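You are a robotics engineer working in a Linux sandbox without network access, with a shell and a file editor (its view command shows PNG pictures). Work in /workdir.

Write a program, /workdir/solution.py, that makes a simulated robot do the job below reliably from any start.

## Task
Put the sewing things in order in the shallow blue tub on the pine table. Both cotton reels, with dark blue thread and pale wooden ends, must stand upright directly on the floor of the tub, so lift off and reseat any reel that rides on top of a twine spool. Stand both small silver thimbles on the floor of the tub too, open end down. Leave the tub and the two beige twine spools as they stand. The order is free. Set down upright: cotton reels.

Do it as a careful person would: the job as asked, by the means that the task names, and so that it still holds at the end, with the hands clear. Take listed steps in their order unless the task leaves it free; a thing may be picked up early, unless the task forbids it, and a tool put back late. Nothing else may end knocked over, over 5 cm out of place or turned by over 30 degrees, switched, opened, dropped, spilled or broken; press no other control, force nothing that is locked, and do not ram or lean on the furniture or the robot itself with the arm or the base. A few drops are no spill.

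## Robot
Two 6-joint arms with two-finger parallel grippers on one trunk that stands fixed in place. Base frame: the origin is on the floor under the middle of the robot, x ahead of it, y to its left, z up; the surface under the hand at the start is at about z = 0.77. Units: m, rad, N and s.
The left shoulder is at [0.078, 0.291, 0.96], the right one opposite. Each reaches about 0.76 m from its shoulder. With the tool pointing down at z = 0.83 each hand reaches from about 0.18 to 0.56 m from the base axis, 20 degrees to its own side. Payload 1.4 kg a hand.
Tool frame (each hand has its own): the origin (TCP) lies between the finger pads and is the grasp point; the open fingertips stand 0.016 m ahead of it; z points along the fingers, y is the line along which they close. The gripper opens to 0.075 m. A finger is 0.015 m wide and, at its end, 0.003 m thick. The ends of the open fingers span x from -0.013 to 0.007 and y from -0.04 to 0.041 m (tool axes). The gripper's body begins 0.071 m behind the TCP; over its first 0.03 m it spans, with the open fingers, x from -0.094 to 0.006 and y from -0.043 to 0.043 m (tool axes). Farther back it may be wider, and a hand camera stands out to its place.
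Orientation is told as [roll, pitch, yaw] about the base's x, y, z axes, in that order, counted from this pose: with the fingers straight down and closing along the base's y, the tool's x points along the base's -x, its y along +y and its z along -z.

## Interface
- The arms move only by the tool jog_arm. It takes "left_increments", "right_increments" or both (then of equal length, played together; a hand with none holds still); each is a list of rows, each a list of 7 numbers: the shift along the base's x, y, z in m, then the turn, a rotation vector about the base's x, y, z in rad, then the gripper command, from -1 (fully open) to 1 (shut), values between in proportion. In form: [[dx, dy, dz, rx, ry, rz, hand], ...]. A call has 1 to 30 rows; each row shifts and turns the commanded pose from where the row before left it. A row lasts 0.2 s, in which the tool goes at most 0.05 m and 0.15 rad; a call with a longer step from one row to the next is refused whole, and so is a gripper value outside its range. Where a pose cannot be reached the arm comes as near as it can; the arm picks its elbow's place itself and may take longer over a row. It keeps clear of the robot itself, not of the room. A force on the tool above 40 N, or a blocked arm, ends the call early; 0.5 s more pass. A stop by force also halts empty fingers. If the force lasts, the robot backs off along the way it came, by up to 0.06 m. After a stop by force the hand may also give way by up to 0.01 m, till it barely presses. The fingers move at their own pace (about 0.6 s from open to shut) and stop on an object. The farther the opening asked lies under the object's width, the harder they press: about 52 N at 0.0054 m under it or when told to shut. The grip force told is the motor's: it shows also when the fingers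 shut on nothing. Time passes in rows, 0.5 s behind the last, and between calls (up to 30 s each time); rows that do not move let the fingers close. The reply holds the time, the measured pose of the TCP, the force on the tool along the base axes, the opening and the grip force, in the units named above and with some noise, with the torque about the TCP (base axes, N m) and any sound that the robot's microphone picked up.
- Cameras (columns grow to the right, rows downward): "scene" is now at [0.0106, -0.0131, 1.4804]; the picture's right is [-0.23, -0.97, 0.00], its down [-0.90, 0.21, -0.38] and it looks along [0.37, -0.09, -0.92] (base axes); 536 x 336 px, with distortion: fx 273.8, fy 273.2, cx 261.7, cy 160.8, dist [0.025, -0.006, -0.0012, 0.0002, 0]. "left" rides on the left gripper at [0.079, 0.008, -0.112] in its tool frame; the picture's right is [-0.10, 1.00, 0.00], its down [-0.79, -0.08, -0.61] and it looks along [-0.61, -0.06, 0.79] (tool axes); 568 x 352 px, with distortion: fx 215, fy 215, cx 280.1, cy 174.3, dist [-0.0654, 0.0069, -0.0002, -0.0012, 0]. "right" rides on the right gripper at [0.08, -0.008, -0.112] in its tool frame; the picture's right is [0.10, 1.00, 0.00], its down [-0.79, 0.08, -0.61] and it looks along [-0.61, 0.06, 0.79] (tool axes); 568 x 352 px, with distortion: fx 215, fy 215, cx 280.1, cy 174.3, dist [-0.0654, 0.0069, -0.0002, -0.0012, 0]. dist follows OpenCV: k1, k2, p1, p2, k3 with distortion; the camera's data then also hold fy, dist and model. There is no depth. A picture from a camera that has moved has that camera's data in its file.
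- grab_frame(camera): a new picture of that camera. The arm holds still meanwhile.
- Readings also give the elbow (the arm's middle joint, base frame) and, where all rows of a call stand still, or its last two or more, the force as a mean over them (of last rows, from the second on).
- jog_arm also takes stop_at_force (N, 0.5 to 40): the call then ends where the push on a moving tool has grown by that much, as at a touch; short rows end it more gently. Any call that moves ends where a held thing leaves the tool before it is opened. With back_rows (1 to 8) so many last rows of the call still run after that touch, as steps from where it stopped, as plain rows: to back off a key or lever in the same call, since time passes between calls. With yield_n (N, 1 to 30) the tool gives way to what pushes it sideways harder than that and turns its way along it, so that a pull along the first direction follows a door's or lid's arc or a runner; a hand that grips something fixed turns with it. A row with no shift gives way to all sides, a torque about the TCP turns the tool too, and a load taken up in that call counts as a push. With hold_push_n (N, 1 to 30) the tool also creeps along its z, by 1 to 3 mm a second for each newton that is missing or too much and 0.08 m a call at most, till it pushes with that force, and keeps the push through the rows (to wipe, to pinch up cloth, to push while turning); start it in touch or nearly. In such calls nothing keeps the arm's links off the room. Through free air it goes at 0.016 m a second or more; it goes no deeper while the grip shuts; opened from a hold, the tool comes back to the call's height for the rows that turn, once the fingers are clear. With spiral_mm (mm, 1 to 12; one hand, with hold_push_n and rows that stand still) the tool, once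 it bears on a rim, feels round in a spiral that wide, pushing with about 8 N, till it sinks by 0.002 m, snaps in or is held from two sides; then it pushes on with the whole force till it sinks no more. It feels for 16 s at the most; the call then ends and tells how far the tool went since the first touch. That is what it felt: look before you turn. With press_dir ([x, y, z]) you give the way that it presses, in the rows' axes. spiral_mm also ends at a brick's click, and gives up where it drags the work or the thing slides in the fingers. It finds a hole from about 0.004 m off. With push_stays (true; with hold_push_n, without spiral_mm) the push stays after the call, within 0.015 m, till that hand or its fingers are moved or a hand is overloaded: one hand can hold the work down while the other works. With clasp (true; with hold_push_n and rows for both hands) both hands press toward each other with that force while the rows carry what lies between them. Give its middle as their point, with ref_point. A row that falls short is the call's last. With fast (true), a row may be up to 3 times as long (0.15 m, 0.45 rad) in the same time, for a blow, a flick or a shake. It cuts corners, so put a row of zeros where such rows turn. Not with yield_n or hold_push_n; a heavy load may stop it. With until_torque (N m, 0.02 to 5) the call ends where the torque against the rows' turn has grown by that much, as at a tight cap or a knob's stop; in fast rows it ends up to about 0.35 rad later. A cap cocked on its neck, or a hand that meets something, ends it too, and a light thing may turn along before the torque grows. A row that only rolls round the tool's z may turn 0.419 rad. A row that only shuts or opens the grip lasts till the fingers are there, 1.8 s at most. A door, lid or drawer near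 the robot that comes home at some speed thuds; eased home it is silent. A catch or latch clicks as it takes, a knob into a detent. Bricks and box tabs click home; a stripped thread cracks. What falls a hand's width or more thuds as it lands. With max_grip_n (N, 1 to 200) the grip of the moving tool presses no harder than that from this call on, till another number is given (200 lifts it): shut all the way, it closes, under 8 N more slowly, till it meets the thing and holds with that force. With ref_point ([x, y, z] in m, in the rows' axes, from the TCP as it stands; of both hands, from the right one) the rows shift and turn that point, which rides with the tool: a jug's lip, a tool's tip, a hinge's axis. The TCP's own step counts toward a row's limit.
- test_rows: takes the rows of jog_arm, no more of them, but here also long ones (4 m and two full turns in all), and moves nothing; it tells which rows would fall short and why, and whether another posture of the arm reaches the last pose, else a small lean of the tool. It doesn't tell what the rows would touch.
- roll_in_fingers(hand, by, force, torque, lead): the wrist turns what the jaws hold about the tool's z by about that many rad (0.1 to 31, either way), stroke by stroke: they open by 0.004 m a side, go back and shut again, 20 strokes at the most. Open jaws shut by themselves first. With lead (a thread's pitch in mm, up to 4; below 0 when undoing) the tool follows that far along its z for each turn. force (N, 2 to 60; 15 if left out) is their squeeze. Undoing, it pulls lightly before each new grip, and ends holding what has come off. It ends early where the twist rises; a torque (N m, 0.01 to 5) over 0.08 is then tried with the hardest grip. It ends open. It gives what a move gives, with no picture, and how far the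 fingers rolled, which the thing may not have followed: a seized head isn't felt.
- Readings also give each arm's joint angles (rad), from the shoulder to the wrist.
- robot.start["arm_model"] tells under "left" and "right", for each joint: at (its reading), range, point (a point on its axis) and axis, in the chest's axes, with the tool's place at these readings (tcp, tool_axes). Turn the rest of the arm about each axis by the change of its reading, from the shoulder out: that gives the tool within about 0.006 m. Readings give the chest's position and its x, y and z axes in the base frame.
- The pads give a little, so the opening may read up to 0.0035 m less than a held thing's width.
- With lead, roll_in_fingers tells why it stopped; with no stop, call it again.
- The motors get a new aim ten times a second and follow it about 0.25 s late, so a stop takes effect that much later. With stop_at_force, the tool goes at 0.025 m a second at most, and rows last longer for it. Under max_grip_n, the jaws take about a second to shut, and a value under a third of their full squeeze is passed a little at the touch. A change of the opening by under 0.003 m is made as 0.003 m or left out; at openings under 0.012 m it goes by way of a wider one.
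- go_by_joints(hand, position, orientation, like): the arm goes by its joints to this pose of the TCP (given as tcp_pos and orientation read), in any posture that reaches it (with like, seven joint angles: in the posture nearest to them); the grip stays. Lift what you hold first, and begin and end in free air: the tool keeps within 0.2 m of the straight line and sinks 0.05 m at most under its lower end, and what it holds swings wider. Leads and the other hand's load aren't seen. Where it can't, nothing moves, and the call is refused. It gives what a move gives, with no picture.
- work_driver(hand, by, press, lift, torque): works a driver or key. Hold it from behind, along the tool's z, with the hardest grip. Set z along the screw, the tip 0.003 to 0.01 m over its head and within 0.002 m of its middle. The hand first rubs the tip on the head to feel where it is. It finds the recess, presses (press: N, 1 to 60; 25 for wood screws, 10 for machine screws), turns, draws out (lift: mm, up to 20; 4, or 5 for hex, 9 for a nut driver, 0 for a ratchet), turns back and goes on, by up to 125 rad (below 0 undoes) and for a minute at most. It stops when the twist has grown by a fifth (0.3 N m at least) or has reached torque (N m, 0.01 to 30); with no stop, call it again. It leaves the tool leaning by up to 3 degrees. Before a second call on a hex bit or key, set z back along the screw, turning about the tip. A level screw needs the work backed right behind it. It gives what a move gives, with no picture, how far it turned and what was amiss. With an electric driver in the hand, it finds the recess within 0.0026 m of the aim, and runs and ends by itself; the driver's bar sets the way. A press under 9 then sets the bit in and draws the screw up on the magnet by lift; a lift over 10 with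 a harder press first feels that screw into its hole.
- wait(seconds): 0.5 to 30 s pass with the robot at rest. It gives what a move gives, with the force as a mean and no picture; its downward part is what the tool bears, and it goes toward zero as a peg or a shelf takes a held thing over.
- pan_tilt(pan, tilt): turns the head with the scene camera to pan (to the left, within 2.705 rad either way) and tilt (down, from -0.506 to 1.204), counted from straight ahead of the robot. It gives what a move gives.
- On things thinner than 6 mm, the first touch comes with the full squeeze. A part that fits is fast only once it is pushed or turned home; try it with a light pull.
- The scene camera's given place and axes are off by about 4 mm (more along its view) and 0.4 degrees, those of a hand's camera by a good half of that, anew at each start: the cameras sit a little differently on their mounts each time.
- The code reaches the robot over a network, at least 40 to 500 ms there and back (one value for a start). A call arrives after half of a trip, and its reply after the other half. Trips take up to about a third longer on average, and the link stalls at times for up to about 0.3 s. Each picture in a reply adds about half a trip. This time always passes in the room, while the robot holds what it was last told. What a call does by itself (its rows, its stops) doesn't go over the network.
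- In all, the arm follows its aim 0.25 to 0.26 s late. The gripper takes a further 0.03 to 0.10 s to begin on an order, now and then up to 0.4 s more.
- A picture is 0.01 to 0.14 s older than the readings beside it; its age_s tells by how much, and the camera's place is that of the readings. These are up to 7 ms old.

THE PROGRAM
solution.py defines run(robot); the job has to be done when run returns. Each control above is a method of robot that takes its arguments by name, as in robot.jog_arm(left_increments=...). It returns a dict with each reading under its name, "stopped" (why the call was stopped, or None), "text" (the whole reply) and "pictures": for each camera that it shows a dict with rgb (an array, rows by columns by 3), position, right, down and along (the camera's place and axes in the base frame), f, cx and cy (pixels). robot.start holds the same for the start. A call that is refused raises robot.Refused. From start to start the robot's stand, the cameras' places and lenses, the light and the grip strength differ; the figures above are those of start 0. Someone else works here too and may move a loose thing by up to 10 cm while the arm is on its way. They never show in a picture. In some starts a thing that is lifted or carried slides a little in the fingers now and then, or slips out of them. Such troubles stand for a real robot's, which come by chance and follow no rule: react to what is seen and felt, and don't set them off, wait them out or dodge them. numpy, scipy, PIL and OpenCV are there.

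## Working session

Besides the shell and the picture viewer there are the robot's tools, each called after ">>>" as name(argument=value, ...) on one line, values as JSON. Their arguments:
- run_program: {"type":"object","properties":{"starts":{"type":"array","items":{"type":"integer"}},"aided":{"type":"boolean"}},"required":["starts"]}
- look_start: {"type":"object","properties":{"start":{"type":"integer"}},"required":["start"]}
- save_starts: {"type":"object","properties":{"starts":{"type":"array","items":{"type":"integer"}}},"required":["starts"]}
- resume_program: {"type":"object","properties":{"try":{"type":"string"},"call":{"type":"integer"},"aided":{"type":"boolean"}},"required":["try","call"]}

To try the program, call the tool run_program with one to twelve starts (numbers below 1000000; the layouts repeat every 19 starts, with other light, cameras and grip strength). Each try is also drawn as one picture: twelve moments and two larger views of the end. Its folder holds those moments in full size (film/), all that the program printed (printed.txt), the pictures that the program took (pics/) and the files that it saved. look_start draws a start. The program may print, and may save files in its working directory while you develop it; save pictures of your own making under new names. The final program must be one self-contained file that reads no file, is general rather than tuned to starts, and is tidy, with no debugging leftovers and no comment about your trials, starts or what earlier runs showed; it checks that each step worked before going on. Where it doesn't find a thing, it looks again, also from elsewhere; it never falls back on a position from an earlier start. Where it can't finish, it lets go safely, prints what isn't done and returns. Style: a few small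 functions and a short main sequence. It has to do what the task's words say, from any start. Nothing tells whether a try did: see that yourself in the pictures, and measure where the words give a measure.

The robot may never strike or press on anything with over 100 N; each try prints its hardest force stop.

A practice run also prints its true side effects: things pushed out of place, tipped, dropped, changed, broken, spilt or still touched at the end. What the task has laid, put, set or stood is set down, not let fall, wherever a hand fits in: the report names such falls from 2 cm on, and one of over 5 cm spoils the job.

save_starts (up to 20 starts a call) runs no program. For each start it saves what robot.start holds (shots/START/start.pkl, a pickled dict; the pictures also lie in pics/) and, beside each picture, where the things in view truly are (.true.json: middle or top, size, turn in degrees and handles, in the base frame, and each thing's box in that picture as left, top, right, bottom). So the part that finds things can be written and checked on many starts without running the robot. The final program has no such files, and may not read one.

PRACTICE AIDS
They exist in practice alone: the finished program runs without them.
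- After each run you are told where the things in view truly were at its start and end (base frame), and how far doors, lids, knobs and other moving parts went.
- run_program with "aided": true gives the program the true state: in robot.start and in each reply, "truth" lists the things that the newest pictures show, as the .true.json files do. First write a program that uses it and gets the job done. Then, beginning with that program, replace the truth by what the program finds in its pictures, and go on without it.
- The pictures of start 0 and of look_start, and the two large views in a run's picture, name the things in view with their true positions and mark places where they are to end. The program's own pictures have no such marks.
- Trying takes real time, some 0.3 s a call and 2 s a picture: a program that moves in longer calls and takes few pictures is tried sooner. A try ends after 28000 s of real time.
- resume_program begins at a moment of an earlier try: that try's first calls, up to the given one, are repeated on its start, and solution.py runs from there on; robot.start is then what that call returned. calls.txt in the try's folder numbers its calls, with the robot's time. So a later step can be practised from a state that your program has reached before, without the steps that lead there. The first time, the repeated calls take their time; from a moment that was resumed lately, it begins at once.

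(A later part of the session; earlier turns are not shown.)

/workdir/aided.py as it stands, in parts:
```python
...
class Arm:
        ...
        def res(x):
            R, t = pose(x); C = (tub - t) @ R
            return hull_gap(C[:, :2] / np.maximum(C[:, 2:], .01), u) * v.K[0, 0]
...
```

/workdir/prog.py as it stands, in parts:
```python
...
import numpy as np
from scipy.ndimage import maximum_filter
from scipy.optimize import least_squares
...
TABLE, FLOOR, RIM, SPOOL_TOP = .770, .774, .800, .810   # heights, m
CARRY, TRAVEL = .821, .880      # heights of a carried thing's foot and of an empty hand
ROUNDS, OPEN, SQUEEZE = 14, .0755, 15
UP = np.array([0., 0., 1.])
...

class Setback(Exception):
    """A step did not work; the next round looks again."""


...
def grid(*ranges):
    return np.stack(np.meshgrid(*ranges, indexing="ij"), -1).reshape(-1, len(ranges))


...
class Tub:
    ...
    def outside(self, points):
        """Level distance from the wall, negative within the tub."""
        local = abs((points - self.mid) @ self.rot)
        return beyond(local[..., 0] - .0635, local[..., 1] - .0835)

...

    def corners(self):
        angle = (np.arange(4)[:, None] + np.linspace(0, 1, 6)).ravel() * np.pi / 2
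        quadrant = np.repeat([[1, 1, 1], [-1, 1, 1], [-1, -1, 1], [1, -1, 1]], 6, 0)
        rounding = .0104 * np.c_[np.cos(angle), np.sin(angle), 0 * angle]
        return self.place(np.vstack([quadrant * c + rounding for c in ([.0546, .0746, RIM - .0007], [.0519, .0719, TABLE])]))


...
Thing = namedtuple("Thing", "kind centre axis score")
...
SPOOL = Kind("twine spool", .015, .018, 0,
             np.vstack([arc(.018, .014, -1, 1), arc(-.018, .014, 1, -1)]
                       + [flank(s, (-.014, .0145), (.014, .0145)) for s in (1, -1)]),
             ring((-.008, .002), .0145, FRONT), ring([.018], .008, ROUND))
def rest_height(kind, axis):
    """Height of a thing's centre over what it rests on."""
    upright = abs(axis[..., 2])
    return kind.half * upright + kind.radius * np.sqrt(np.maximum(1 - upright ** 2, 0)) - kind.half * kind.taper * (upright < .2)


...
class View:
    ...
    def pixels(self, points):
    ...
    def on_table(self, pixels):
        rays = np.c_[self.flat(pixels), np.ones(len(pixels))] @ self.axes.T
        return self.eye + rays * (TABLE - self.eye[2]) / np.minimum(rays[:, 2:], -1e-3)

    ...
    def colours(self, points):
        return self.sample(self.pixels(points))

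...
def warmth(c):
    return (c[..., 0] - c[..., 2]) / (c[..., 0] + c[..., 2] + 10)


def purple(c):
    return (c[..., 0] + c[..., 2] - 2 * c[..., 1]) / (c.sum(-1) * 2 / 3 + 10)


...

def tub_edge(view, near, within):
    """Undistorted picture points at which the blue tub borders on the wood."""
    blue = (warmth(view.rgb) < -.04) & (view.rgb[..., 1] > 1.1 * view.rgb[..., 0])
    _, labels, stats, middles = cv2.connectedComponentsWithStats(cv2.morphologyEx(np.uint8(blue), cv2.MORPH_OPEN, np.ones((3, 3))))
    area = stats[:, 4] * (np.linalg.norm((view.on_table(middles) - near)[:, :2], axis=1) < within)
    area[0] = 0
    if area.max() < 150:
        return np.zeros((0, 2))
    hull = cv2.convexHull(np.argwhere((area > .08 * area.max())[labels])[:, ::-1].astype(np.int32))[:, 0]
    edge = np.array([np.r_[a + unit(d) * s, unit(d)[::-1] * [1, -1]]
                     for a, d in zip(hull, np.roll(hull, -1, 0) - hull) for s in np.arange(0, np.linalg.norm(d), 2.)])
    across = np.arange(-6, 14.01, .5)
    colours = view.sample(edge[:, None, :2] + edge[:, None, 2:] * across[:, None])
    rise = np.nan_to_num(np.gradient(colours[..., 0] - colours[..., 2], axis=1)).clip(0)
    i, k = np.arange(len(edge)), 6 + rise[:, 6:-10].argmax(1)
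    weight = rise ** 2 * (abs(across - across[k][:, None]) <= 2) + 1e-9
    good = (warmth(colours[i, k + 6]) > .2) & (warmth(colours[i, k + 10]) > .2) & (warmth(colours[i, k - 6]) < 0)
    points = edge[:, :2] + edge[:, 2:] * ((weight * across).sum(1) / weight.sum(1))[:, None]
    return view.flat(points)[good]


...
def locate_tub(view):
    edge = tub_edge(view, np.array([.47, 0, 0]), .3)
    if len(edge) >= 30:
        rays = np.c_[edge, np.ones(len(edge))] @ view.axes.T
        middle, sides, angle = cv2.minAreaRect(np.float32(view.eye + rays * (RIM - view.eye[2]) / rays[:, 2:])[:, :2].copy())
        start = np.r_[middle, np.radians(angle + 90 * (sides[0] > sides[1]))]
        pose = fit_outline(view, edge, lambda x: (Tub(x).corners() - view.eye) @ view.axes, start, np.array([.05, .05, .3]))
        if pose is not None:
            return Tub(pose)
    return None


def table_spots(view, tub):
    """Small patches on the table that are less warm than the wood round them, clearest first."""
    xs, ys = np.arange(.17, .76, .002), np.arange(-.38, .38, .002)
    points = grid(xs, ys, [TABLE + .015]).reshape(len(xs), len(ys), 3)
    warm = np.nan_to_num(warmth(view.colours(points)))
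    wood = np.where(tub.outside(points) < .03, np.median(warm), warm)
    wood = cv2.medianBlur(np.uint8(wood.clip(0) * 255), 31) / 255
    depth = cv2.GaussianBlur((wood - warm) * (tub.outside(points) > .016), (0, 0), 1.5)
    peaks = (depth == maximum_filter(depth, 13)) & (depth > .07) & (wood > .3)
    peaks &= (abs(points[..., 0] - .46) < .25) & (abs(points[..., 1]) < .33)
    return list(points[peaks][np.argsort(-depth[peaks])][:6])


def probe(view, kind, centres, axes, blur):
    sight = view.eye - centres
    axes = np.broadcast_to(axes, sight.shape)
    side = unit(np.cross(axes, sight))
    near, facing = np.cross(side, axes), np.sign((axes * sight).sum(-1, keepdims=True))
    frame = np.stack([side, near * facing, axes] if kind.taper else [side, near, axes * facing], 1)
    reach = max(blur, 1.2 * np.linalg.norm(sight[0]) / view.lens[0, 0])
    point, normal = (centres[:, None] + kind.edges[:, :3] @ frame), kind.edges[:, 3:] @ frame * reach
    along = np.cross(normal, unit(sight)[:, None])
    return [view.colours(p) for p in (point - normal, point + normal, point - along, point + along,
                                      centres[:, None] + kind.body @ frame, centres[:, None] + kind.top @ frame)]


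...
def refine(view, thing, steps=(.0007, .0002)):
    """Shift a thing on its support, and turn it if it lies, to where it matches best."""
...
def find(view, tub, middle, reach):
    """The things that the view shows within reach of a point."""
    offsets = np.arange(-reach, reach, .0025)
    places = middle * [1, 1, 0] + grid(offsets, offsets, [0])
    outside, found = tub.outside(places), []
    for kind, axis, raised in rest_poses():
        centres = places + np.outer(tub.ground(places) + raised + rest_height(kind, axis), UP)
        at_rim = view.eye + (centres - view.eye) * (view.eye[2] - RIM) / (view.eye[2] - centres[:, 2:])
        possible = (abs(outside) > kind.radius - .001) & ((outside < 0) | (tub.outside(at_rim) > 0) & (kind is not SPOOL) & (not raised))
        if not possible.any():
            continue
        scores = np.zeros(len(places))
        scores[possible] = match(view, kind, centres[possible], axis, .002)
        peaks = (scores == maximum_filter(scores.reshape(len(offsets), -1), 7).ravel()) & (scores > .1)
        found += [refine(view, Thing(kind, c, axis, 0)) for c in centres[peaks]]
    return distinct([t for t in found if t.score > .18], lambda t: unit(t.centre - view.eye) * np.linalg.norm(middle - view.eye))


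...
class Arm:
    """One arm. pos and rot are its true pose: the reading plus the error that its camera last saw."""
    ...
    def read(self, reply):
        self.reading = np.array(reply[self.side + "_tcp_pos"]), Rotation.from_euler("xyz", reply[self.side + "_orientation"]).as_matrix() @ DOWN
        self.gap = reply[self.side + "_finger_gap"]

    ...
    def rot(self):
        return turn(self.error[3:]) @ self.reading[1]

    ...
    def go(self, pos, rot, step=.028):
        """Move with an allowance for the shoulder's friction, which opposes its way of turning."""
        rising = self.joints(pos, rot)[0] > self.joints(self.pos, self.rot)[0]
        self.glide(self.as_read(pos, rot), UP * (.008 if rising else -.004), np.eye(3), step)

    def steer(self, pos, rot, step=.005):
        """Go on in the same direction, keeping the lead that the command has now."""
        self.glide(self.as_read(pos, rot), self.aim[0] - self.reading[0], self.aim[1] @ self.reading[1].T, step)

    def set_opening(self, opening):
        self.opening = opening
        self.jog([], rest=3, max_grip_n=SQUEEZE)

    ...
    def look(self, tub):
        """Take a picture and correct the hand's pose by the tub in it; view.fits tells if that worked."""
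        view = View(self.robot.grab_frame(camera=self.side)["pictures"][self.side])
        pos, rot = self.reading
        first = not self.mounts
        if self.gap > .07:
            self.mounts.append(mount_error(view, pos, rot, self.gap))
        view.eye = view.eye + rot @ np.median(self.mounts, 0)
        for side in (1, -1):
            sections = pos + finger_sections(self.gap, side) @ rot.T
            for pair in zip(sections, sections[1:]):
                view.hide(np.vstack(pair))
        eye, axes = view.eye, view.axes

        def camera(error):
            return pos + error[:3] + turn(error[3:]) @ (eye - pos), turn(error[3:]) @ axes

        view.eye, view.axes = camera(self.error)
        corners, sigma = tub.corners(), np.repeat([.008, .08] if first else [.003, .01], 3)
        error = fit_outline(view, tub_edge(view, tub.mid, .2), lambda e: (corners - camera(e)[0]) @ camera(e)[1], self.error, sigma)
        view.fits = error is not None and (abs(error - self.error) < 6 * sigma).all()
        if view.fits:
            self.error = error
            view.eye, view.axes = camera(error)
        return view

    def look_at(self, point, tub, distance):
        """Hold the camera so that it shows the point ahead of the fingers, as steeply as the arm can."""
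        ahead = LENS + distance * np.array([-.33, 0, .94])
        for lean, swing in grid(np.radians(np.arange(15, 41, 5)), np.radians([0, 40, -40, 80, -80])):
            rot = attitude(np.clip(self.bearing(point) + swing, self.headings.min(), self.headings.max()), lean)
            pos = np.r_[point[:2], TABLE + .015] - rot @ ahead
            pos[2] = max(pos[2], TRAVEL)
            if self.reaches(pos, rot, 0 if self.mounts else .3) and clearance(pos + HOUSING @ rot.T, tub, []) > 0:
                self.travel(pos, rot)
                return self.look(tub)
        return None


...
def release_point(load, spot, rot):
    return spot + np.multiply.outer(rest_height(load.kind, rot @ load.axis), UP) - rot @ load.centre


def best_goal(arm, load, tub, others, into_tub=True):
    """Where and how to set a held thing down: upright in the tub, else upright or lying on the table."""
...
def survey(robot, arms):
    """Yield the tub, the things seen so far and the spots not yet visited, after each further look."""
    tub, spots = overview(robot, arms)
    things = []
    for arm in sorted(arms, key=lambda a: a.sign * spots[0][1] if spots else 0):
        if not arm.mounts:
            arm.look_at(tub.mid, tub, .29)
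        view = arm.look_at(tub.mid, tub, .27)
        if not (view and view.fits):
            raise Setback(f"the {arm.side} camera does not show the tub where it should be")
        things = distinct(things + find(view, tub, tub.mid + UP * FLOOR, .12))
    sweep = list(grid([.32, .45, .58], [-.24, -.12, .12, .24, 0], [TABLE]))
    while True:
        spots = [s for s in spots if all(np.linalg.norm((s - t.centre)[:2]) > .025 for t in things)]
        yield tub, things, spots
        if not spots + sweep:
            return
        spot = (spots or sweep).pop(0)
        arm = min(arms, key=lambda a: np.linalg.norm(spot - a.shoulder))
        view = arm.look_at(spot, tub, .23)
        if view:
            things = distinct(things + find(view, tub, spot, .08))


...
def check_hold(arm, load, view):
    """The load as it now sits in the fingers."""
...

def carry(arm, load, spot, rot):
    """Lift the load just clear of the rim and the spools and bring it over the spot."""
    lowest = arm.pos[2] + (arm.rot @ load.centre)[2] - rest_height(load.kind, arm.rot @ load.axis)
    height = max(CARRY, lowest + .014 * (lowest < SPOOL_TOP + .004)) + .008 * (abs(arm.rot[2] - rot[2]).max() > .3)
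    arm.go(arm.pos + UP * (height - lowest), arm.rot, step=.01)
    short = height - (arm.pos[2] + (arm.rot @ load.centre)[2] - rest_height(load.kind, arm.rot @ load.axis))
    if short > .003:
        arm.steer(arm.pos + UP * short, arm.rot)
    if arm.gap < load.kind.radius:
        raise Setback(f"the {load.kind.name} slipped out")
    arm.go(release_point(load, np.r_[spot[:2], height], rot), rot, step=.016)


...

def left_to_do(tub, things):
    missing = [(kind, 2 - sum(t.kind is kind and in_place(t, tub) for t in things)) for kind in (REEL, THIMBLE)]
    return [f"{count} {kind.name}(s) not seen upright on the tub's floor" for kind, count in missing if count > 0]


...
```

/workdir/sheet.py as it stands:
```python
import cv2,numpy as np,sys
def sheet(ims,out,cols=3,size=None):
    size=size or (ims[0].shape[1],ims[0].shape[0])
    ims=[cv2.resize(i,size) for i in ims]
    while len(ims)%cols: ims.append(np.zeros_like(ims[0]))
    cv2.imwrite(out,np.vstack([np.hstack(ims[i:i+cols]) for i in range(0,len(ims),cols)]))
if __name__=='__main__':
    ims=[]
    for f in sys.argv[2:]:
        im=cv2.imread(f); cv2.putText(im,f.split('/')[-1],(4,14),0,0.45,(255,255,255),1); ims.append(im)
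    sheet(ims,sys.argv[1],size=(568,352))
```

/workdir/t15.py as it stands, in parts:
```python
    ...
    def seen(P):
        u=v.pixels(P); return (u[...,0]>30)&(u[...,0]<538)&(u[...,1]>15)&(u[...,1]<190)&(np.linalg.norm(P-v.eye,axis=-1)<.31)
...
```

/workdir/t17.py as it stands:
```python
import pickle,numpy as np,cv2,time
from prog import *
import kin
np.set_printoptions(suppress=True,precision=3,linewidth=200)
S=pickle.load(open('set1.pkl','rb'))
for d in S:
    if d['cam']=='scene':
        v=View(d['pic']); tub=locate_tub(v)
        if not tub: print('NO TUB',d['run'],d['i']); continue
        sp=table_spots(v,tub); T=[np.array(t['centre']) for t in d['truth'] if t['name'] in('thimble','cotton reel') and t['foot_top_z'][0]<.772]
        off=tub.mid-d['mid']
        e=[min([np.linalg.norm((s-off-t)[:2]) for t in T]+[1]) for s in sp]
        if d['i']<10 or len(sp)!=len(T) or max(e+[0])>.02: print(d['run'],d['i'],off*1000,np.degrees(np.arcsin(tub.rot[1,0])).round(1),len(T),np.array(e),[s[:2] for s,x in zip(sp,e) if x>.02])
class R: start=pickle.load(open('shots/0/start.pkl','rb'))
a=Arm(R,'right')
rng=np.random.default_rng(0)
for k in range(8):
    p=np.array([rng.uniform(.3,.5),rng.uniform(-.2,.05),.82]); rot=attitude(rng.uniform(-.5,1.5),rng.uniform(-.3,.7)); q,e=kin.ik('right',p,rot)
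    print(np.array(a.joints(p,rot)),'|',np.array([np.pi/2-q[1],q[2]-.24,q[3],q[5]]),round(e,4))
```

View /workdir/view/a.png

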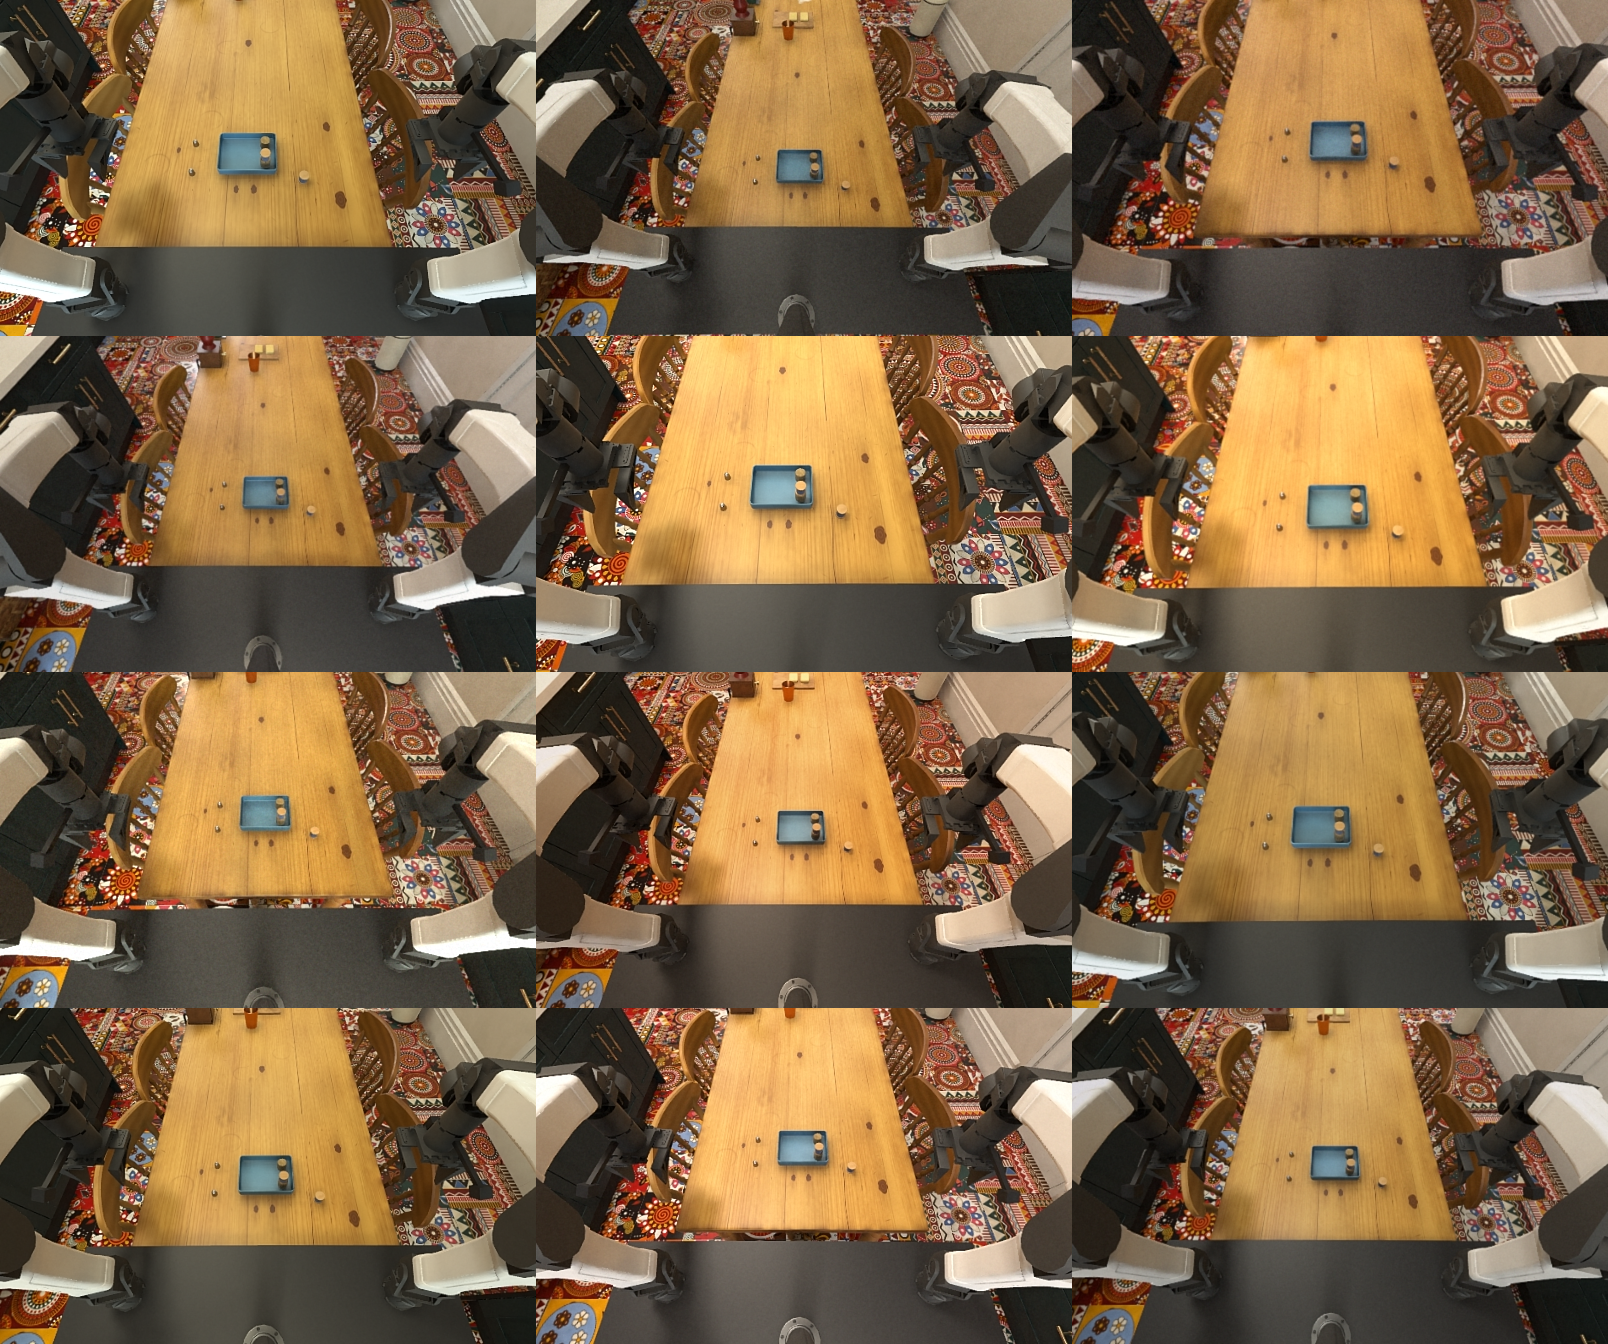

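```bash
cd /workdir; cat > t18.py <<'E'
import pickle,numpy as np,cv2
from prog import *
from sheet import sheet
np.set_printoptions(suppress=True,precision=2,linewidth=200)
S=pickle.load(open('set1.pkl','rb'))
ims=[];seen=set()
for d in S:
    if d['cam']=='scene' and d['run'] not in seen:
        seen.add(d['run']); v=View(d['pic'])
        P=d['mid']+grid(np.linspace(-.04,.04,9),np.linspace(-.02,.06,9),[FLOOR]); c=v.colours(P[None])[0]
        W=d['mid']+grid(np.linspace(-.2,.2,19),np.linspace(-.2,.2,19),[FLOOR]); w=np.median(v.colours(W[None])[0],0)
        print(d['run'][-7:],np.median(c,0),np.percentile(warmth(c),[5,50,95]),np.percentile(c[:,1]/c[:,0],[5,50]),'wood',w,warmth(w).round(2),purple(w).round(2))
        u=v.pixels(d['mid']+UP*RIM).astype(int); im=d['pic']['rgb'][u[1]-32:u[1]+32,u[0]-48:u[0]+48,::-1]
        blue = (warmth(v.rgb) < -.04) & (v.rgb[..., 1] > 1.1 * v.rgb[..., 0])
        m=np.uint8(blue[u[1]-32:u[1]+32,u[0]-48:u[0]+48,None]*255).repeat(3,2)
        ims+= [cv2.resize(x,None,fx=3,fy=3,interpolation=cv2.INTER_NEAREST) for x in(im,m)]
sheet(ims,'view/a.png',cols=6)
E
python t18.py
```

```text
_start0 [108.45 146.   154.95] [-0.2  -0.17 -0.15] [1.31 1.35] wood [200.99 157.19  86.3 ] 0.39 -0.09
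_start1 [100.74 129.75 139.38] [-0.18 -0.16 -0.14] [1.24 1.3 ] wood [185.18 138.4   76.73] 0.4 -0.05
_start2 [106.8  134.28 148.83] [-0.18 -0.16 -0.15] [1.24 1.27] wood [197.17 143.25  81.27] 0.4 -0.03
_start3 [100.59 129.64 139.79] [-0.2  -0.16 -0.13] [1.23 1.29] wood [191.05 139.71  74.35] 0.42 -0.05
_start4 [143.23 179.01 188.39] [-0.16 -0.13 -0.12] [1.22 1.25] wood [241.56 181.6  103.32] 0.39 -0.05
_start5 [137.57 167.96 166.81] [-0.11 -0.09 -0.08] [1.19 1.22] wood [249.84 181.18  93.46] 0.44 -0.05
_start6 [114.17 149.63 155.98] [-0.18 -0.15 -0.13] [1.27 1.31] wood [219.67 161.95  82.38] 0.44 -0.07
_start7 [141.17 162.3  166.47] [-0.1  -0.08 -0.07] [1.13 1.16] wood [236.17 169.11  94.25] 0.42 -0.02
_start8 [ 94.67 125.81 134.11] [-0.2  -0.17 -0.14] [1.27 1.33] wood [186.48 140.31  74.75] 0.41 -0.07
_start9 [114.71 148.67 153.6 ] [-0.16 -0.14 -0.12] [1.26 1.3 ] wood [208.36 157.38  82.31] 0.42 -0.08
start10 [138.14 170.71 184.92] [-0.16 -0.14 -0.12] [1.2  1.23] wood [238.93 176.97 102.98] 0.39 -0.03
start11 [111.77 142.28 156.2 ] [-0.18 -0.16 -0.15] [1.26 1.29] wood [194.25 148.18  87.24] 0.37 -0.05
```

View /workdir/view/a.png

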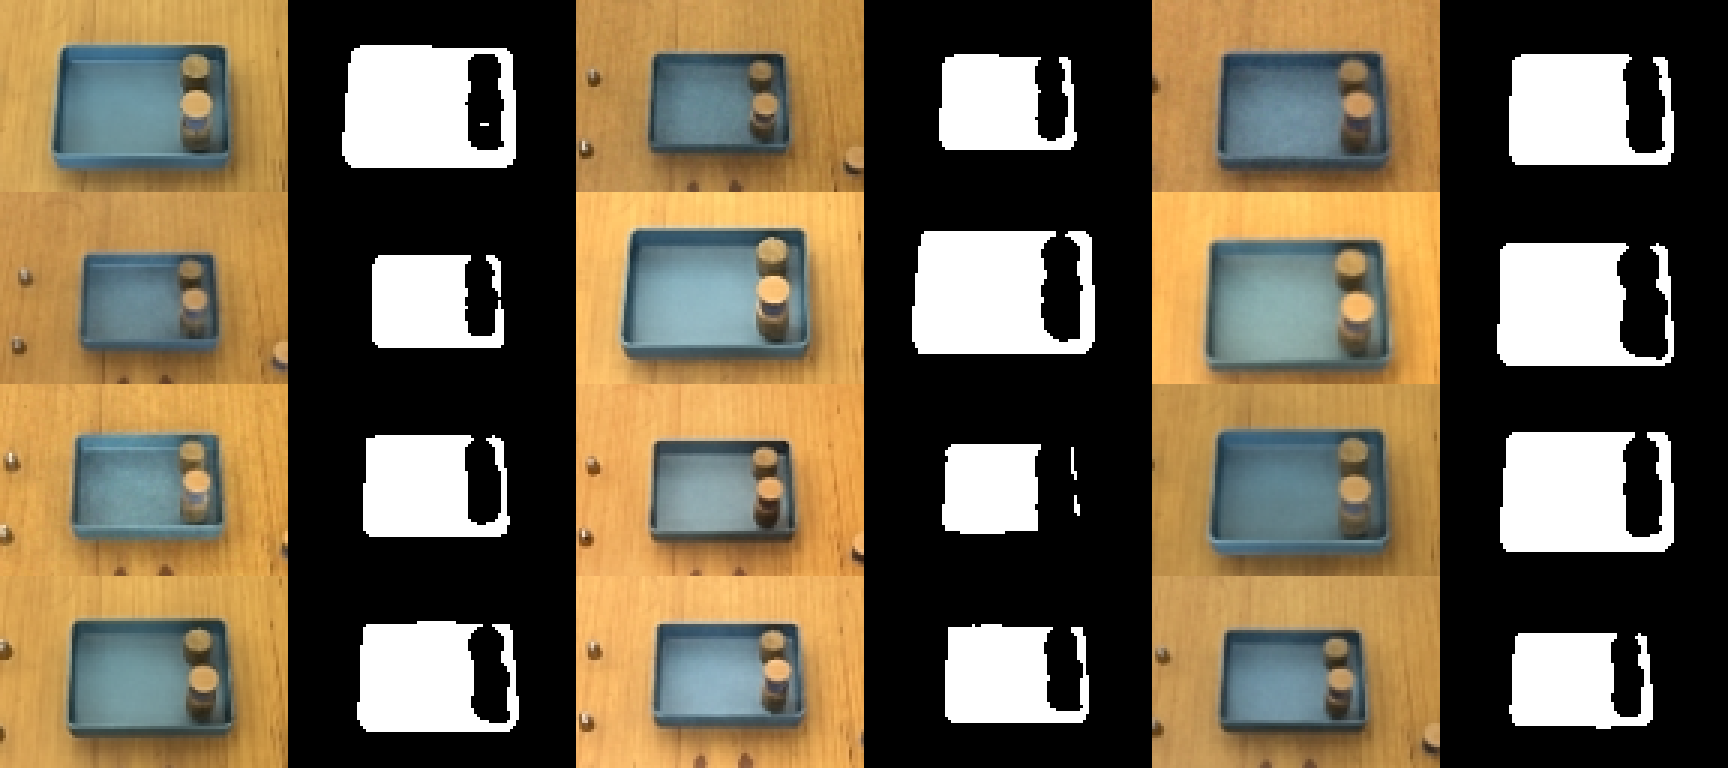

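```bash
cd /workdir; cp prog.py prog_v0.py; python - <<'E'
s=open('prog.py').read()
def rep(a,b):
    global s
    assert s.count(a)==1,(s.count(a),a)
    s=s.replace(a,b)
rep("from scipy.ndimage import maximum_filter","from scipy.ndimage import maximum_filter, percentile_filter")
rep("blue = (warmth(view.rgb) < -.04) & (view.rgb[..., 1] > 1.1 * view.rgb[..., 0])","blue = view.rgb[..., 1:].min(-1) > (1.05 if view.eye[2] < 1.3 else .93) * view.rgb[..., 0]")
rep("(warmth(colours[i, k - 6]) < 0)","(warmth(colours[i, k - 6]) < .08)")
rep("np.array([.47, 0, 0]), .3)","np.array([.48, 0, 0]), .25)")
a=s.index("def table_spots"); b=s.index("def probe")
s=s[:a]+'''def table_spots(view, tub):
    """Small patches on the table that are less warm than the wood round them, clearest first."""
    xs, ys = np.arange(-.24, .24, .003), np.arange(-.34, .34, .003)
    points = (tub.mid + grid(xs, ys, [TABLE + .012])).reshape(len(xs), len(ys), 3)
    warm = np.nan_to_num(warmth(view.colours(points)))
    circle = abs(np.hypot(*np.mgrid[-9:10, -9:10]) - 9) < .5
    wood = percentile_filter(warm, 25, footprint=circle)
    depth = wood - cv2.GaussianBlur(warm, (0, 0), 1)
    peaks = (depth == maximum_filter(depth, 11)) & (depth > .05) & (wood > .3) & tub.leaves_visible(points, view.eye, .008)
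    return list(points[peaks][np.argsort(-depth[peaks])][:6])


'''+s[b:]
rep('''    def corners(self):''','''    def leaves_visible(self, points, eye, margin=0):
        """Whether points lie outside the tub and not behind it."""
        at_rim = eye + (points - eye) * (eye[2] - RIM) / (eye[2] - points[..., 2:])
        return np.minimum(self.outside(points), self.outside(at_rim)) > margin

    def corners(self):''')
rep('''        at_rim = view.eye + (centres - view.eye) * (view.eye[2] - RIM) / (view.eye[2] - centres[:, 2:])
        possible = (abs(outside) > kind.radius - .001) & ((outside < 0) | (tub.outside(at_rim) > 0) & (kind is not SPOOL) & (not raised))
''','''        on_table = tub.leaves_visible(centres, view.eye) & (kind is not SPOOL and not raised)
        possible = (abs(outside) > kind.radius - .001) & ((outside < 0) | on_table)
''')
rep('''        first = not self.mounts
''','')
rep("[.008, .08] if first else [.003, .01]","[.003, .01] if self.error.any() else [.008, .08]")
rep("0 if self.mounts else .3","0 if self.error.any() else .3")
rep("        if not arm.mounts:\n","        if not arm.error.any():\n")
open('prog.py','w').write(s)
E
python t17.py | head -40
```

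```text
runs/006_start0 6 [1.6   3.074 0.   ] -0.1 3 [0.01  0.005 0.006] []
runs/007_start1 6 [4.724 4.54  0.   ] -0.0 3 [0.003 0.003 0.005] []
runs/007_start2 6 [-2.592 -3.229  0.   ] 0.1 3 [0.008 0.003 0.005] []
runs/007_start3 6 [-6.868 -3.701  0.   ] 0.2 3 [0.008 0.002 0.003] []
runs/007_start4 6 [7.084 5.246 0.   ] 0.2 3 [0.01  0.005 0.006] []
runs/007_start5 6 [-8.064  1.049  0.   ] 0.3 3 [0.008 0.002 0.003] []
runs/007_start6 6 [ 5.887 -0.256  0.   ] 0.2 3 [0.01  0.006 0.005] []
NO TUB runs/007_start7 6
runs/007_start8 6 [-2.321 -2.144  0.   ] 0.4 3 [0.01  0.005 0.004] []
runs/007_start9 6 [ 3.325 -2.334  0.   ] 0.3 3 [0.008 0.001 0.005] []
runs/007_start10 6 [10.507 -5.755  0.   ] 0.3 3 [0.009 0.003 0.005] []
runs/007_start11 6 [1.73  6.237 0.   ] -0.1 3 [0.004 0.003 0.005] []
[0.595 0.85  1.294 0.683] | [0.585 0.852 1.283 0.683] 0.0
[ 0.727  1.022  0.606 -0.028] | [ 0.716  1.025  0.593 -0.028] 0.0
[ 0.134  0.     1.749 -0.298] | [ 0.245  0.163  1.536 -0.319] 0.0413
[ 0.608  0.821  1.22  -0.611] | [ 0.599  0.822  1.21  -0.611] 0.0
[0.597 0.757 1.057 0.397] | [0.589 0.76  1.047 0.397] 0.0
[ 1.511  2.162  0.354 -0.35 ] | [ 1.47   2.164  0.312 -0.351] 0.0
[ 1.086  1.665  0.436 -1.055] | [ 1.062  1.666  0.411 -1.056] 0.0
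[ 0.633  0.826  1.051 -0.252] | [ 0.624  0.828  1.041 -0.252] 0.0
```

```bash
cd /workdir; python - <<'E'
s=open('prog.py').read()
def rep(a,b):
    global s
    assert s.count(a)==1,(s.count(a),a)
    s=s.replace(a,b)
rep("def tub_edge(view, near, within):","def tub_edge(view, near, coolness):")
rep("    blue = view.rgb[..., 1:].min(-1) > (1.05 if view.eye[2] < 1.3 else .93) * view.rgb[..., 0]\n","    blue = warmth(view.rgb) < coolness\n")
rep("axis=1) < within)","axis=1) < .22)")
rep("np.array([.48, 0, 0]), .25)","np.array([.46, 0, 0]), .22)")
rep("tub_edge(view, tub.mid, .2)","tub_edge(view, tub.mid, HANDCOOL)")
rep("(warmth(colours[i, k - 6]) < .08)","(warmth(colours[i, k - 6]) < coolness + .04)")
rep("class Setback","HANDCOOL = 0\nclass Setback")
open('prog.py','w').write(s)
E
python t17.py | head -14
cat > t19.py <<'E'
import pickle,numpy as np,cv2,sys
import prog as P
np.set_printoptions(suppress=True,precision=2,linewidth=200)
class Rep:
    def __init__(s,start): s.start=start
    def grab_frame(s,camera): return s.cur
for cool in (-.04,0,.05,.1):
  P.HANDCOOL=cool; res=[]
  for run in ['runs/007_start%d'%i for i in (1,4,5,7,10)]:
    L=pickle.load(open(run+'/log.pkl','rb')); rob=Rep(L[0][2]); arms={s:P.Arm(rob,s) for s in('left','right')}
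    n=f=0;E=[]
    for i,(nm,kw,r) in enumerate(L):
        if nm=='jog_arm': arms['left' if 'left_increments' in kw else 'right'].read(r)
        if nm!='grab_frame': continue
        cam=kw['camera']; tops=[t for t in r['truth'] if 'top' in t]
        if cam=='scene': tub=P.Tub([*tops[0]['top'][:2],0]); continue
        rob.cur=r; a=arms[cam]; v=a.look(tub); n+=1; f+=v.fits
        for t in r['truth']:
            if t['name']=='twine spool' and t['centre'][0]>tub.mid[0] and v.fits:
                c=np.array(t['centre']); u=v.pixels(c)
                if 20<u[0]<548 and 20<u[1]<200:
                    s=P.refine(v,P.Thing(P.SPOOL,c,P.UP,0),(.002,.0007,.0002))
                    if s.score>.2: E.append(np.linalg.norm(s.centre-c))
    res.append((n,f,round(np.median(E)*1e3,1),round(np.percentile(E,90)*1e3,1)))
  print(cool,[tuple(map(float,x)) for x in res])
E
time python t19.py
```

```text
NO TUB runs/006_start0 6
NO TUB runs/006_start0 40
NO TUB runs/006_start0 70
NO TUB runs/006_start0 104
NO TUB runs/006_start0 134
NO TUB runs/007_start1 6
NO TUB runs/007_start1 40
NO TUB runs/007_start1 70
NO TUB runs/007_start1 104
NO TUB runs/007_start1 134
NO TUB runs/007_start2 6
NO TUB runs/007_start2 40
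NO TUB runs/007_start2 70
NO TUB runs/007_start2 104
-0.04 [(48.0, 48.0, 1.6, 4.7), (48.0, 48.0, 1.5, 4.6), (48.0, 48.0, 2.0, 5.8), (48.0, 46.0, 2.2, 3.8), (55.0, 55.0, 2.7, 5.8)]
0 [(48.0, 48.0, 1.6, 4.7), (48.0, 48.0, 1.8, 4.7), (48.0, 48.0, 2.0, 4.9), (48.0, 46.0, 2.6, 3.8), (55.0, 55.0, 2.7, 5.9)]
0.05 [(48.0, 48.0, 1.6, 4.6), (48.0, 48.0, 1.2, 3.6), (48.0, 48.0, 2.0, 4.6), (48.0, 48.0, 2.2, 3.6), (55.0, 55.0, 2.7, 5.8)]
0.1 [(48.0, 48.0, 1.6, 5.1), (48.0, 48.0, 2.1, 4.0), (48.0, 48.0, 2.1, 4.8), (48.0, 48.0, 2.3, 3.8), (55.0, 55.0, 2.5, 6.2)]
real	0m28.891s
user	0m27.524s
sys	0m0.889s
```

```bash
cd /workdir; python - <<'E'
s=open('prog.py').read()
def rep(a,b):
    global s
    assert s.count(a)==1,(s.count(a),a)
    s=s.replace(a,b)
a=s.index("    blue = warmth(view.rgb) < coolness"); b=s.index("    if area.max() < 150")
s=s[:a]+'''    blue = warmth(view.rgb) < coolness
    blue[blue] = np.linalg.norm((view.on_table(np.argwhere(blue)[:, ::-1]) - near)[:, :2], axis=1) < .22
    _, labels, stats, _ = cv2.connectedComponentsWithStats(cv2.morphologyEx(np.uint8(blue), cv2.MORPH_OPEN, np.ones((3, 3))))
    area = np.r_[0, stats[1:, 4]]
'''+s[b:]
rep("(area > .08 * area.max())","(area > .15 * area.max())")
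open('prog.py','w').write(s)
E
python t17.py | head -14; sed -i 's/for cool in (-.04,0,.05,.1)/for cool in (.05,)/' t19.py; python t19.py
```

```text
runs/006_start0 6 [1.484 3.042 0.   ] -0.0 3 [0.01  0.005 0.006] []
runs/007_start1 6 [4.661 4.625 0.   ] 0.0 3 [0.003 0.003 0.005] []
runs/007_start2 6 [-2.608 -3.212  0.   ] -0.0 3 [0.008 0.003 0.005] []
runs/007_start3 6 [-6.916 -3.686  0.   ] 0.2 3 [0.008 0.002 0.003] []
runs/007_start4 6 [7.084 5.294 0.   ] 0.2 3 [0.01  0.005 0.006] []
runs/007_start5 6 [-8.081  1.065  0.   ] 0.3 3 [0.008 0.002 0.003] []
runs/007_start6 6 [ 6.072 -0.268  0.   ] 0.3 3 [0.01  0.004 0.004] []
runs/007_start7 6 [-2.863  0.6    0.   ] 0.4 3 [0.001 0.005 0.006] []
runs/007_start8 6 [-2.343 -2.099  0.   ] 0.4 3 [0.01  0.005 0.004] []
runs/007_start9 6 [ 3.213 -2.411  0.   ] 0.2 3 [0.008 0.001 0.005] []
runs/007_start10 6 [10.587 -5.683  0.   ] 0.2 3 [0.009 0.003 0.005] []
runs/007_start11 6 [1.66  6.154 0.   ] 0.0 3 [0.004 0.003 0.005] []
[0.595 0.85  1.294 0.683] | [0.585 0.852 1.283 0.683] 0.0
[ 0.727  1.022  0.606 -0.028] | [ 0.716  1.025  0.593 -0.028] 0.0
0.05 [(48.0, 48.0, 1.6, 4.6), (48.0, 48.0, 1.2, 3.7), (48.0, 48.0, 2.0, 4.6), (48.0, 48.0, 2.2, 3.6), (55.0, 55.0, 2.7, 5.9)]
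```

```bash
cd /workdir; python - <<'E'
s=open('prog.py').read()
def rep(a,b):
    global s
    assert s.count(a)==1,(s.count(a),a)
    s=s.replace(a,b)
rep("HANDCOOL = 0\n","")
rep("HANDCOOL",".05")
rep("CARRY, TRAVEL = .821, .880      # heights of a carried thing's foot and of an empty hand","TRAVEL = .880                   # height at which an empty hand moves about")
a=s.index("def carry("); b=s.index("def left_to_do")
s=s[:a]+'''def carry(arm, load, goal, others):
    """Lift the load just clear of the rim and the other things and bring it over the goal."""
    def foot():
        return (arm.pos + arm.rot @ load.centre)[2] - rest_height(load.kind, arm.rot @ load.axis)

    height = .011 + max([SPOOL_TOP] + [t.centre[2] + t.kind.half for t in others])
    height += .008 * (abs(arm.rot[2] - goal.rot[2]).max() > .3)
    arm.go(arm.pos + UP * (height - foot()), arm.rot, step=.01)
    if height - foot() > .003:
        arm.steer(arm.pos + UP * (height - foot()), arm.rot)
    if arm.gap < load.kind.radius:
        raise Setback(f"the {load.kind.name} slipped out")
    arm.go(release_point(load, np.r_[goal.spot[:2], height], goal.rot), goal.rot, step=.016)


def lower(arm, load, goal, tub):
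    """Bring the load down onto the goal, watching both the tub and the load on the way."""
    arm.go(release_point(load, goal.spot + UP * .036, goal.rot), goal.rot, step=.006)
    for heights in ([.022], [.009, .0005]):
        view = arm.look(tub)
        load = check_hold(arm, load, view)
        if goal.spot[2] == FLOOR and not view.fits:
            raise Setback("the tub is not where it should be")
        for height in heights:
            point = release_point(load, goal.spot + UP * height, goal.rot)
            arm.steer(point, goal.rot)
    if np.linalg.norm(arm.pos - point) > .007:
        raise Setback(f"the {load.kind.name} did not get down")


def set_down(arm, load, tub, others):
    """Put the load in the tub or, failing that, on the table, and let go."""
    for into_tub in (True, True, False, False):
        goal = best_goal(arm, load, tub, others, into_tub)
        try:
            if goal.spot is not None:
                carry(arm, load, goal, others)
                lower(arm, load, goal, tub)
                break
        except Setback as setback:
            if arm.gap < load.kind.radius:
                raise
            print("Keeping hold:", setback)
    arm.set_opening(2 * load.kind.radius + .011)


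'''+s[b:]
open('prog.py','w').write(s)
E
cat > wrap.py <<'E'


# ---------------- development wrapper ----------------
import pickle as _pickle, time as _time
_run = run
_LOG = []
def _plain(x):
    if isinstance(x, Thing): return dict(kind=x.kind.name, centre=np.array(x.centre), axis=np.array(x.axis), score=float(x.score))
    if isinstance(x, Grip): return dict(merit=x.merit, arm=x.arm.side, thing=_plain(x.thing), rot=x.rot)
    if isinstance(x, Goal): return dict(merit=x.merit, spot=x.spot, rot=x.rot)
    if isinstance(x, Tub): return dict(mid=x.mid, rot=x.rot)
    if isinstance(x, View): return dict(eye=x.eye, axes=x.axes, fits=getattr(x, 'fits', None))
    if isinstance(x, Arm): return dict(side=x.side, pos=x.pos, rot=x.rot, gap=x.gap, error=x.error.copy())
    if isinstance(x, (list, tuple)): return [_plain(y) for y in x]
    if isinstance(x, (np.ndarray, float, int, str, bool, type(None))): return x
    return None
_depth = [0]
def _spy(fn, name, inner=False):
    def call(*a, **k):
        t = _time.process_time(); _depth[0] += not inner
        try: r = fn(*a, **k)
        finally: _depth[0] -= not inner
        if _depth[0] == 0: _LOG.append(('note', dict(name=name, args=_plain(a), cpu=_time.process_time() - t), _plain(r)))
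        return r
    return call
for _n in 'locate_tub table_spots find refine best_grip best_goal check_hold'.split(): globals()[_n] = _spy(globals()[_n], _n)
pick_up = _spy(pick_up, 'pick_up', True)
Arm.look = _spy(Arm.look, 'look', True)
class _Proxy:
    def __init__(self, robot):
        self._r = robot; self.start = robot.start; self.Refused = robot.Refused; _LOG.append(('start', {}, robot.start))
    def __getattr__(self, name):
        def call(**kw):
            r = getattr(self._r, name)(**kw); _LOG.append((name, kw, r)); return r
        return call
def run(robot):
    p = _Proxy(robot)
    try: _run(p)
    finally: _pickle.dump(_LOG, open('log.pkl', 'wb'))
E
cat prog.py wrap.py > solution.py; python -c "import solution"; df -h . | tail -1
```

```text
/dev/vda        252G  2.7G   79G   4% /
```

>>> run_program(starts=[0,7], aided=true)

```text
start 0: the program ran to its end; ended at 703 s after 334 calls; force stops 0; side effects: none; picture: runs/008_start0/film.png
truly, at the start (base frame, m): cotton reel middle [0.418, -0.012, 0.826], turned 90.0 degrees; tablet tub top [0.45, 0.04, 0.774], turned 90.0 degrees; cotton reel middle [0.37, -0.12, 0.786], turned 90.0 degrees; thimble middle [0.39, 0.2, 0.781], turned 90.0 degrees; thimble middle [0.49, 0.2, 0.781], turned 90.0 degrees; twine spool middle [0.418, -0.012, 0.792], turned 90.0 degrees; twine spool middle [0.482, -0.012, 0.792], turned 90.0 degrees; tablet tub middle [0.45, 0.04, 0.785], turned 90.0 degrees
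truly, at the end (base frame, m): cotton reel middle [0.478, 0.081, 0.79], turned 101.0 degrees; tablet tub top [0.449, 0.04, 0.774], turned 90.0 degrees; cotton reel middle [0.421, 0.053, 0.79], turned 101.0 degrees; thimble middle [0.415, 0.097, 0.785], turned -55.0 degrees; thimble middle [0.476, 0.035, 0.785], turned -32.0 degrees; tablet tub middle [0.449, 0.04, 0.785], turned 90.0 degrees; twine spool middle [0.418, -0.012, 0.792], turned 90.0 degrees; twine spool middle [0.482, -0.011, 0.792], turned 90.0 degrees
Trying again: the thimble is no longer where it was
Trying again: the fingers missed the thimble
Trying again: the thimble is no longer where it was
Trying again: the thimble is no longer where it was
Trying again: the thimble is no longer where it was
Not done: None

start 7: the program ran to its end; ended at 392 s after 172 calls; force stops 0; side effects: none; picture: runs/008_start7/film.png
truly, at the start (base frame, m): cotton reel middle [0.418, -0.062, 0.826], turned 90.0 degrees; tablet tub top [0.45, -0.01, 0.774], turned 90.0 degrees; cotton reel middle [0.37, -0.17, 0.786], turned 90.0 degrees; thimble middle [0.39, 0.15, 0.781], turned 90.0 degrees; thimble middle [0.49, 0.15, 0.781], turned 90.0 degrees; twine spool middle [0.418, -0.062, 0.792], turned 90.0 degrees; twine spool middle [0.482, -0.062, 0.792], turned 90.0 degrees; tablet tub middle [0.45, -0.01, 0.785], turned 90.0 degrees
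truly, at the end (base frame, m): cotton reel middle [0.489, 0.048, 0.79], turned 100.0 degrees; tablet tub top [0.457, 0.011, 0.774], turned 88.0 degrees; cotton reel middle [0.305, -0.205, 0.786], turned 91.0 degrees; thimble middle [0.39, 0.15, 0.781], turned 90.0 degrees; thimble middle [0.49, 0.15, 0.781], turned 90.0 degrees; twine spool middle [0.423, -0.04, 0.792], turned 88.0 degrees; twine spool middle [0.487, -0.042, 0.792], turned 88.0 degrees; tablet tub middle [0.457, 0.011, 0.785], turned 88.0 degrees
Trying again: the cotton reel is no longer where it was
Trying again: the cotton reel is no longer where it was
Trying again: the fingers did not get round the cotton reel
Trying again: the right camera does not show the tub where it should be
Trying again: the cotton reel is no longer where it was
Trying again: the fingers did not get round the cotton reel
Trying again: the right camera does not show the tub where it should be
Trying again: the right camera does not show the tub where it should be
Trying again: the right camera does not show the tub where it should be
Trying again: the right camera does not show the tub where it should be
Trying again: the right camera does not show the tub where it should be
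Trying again: the right camera does not show the tub where it should be
Trying again: the right camera does not show the tub where it should be
Not done: None
```

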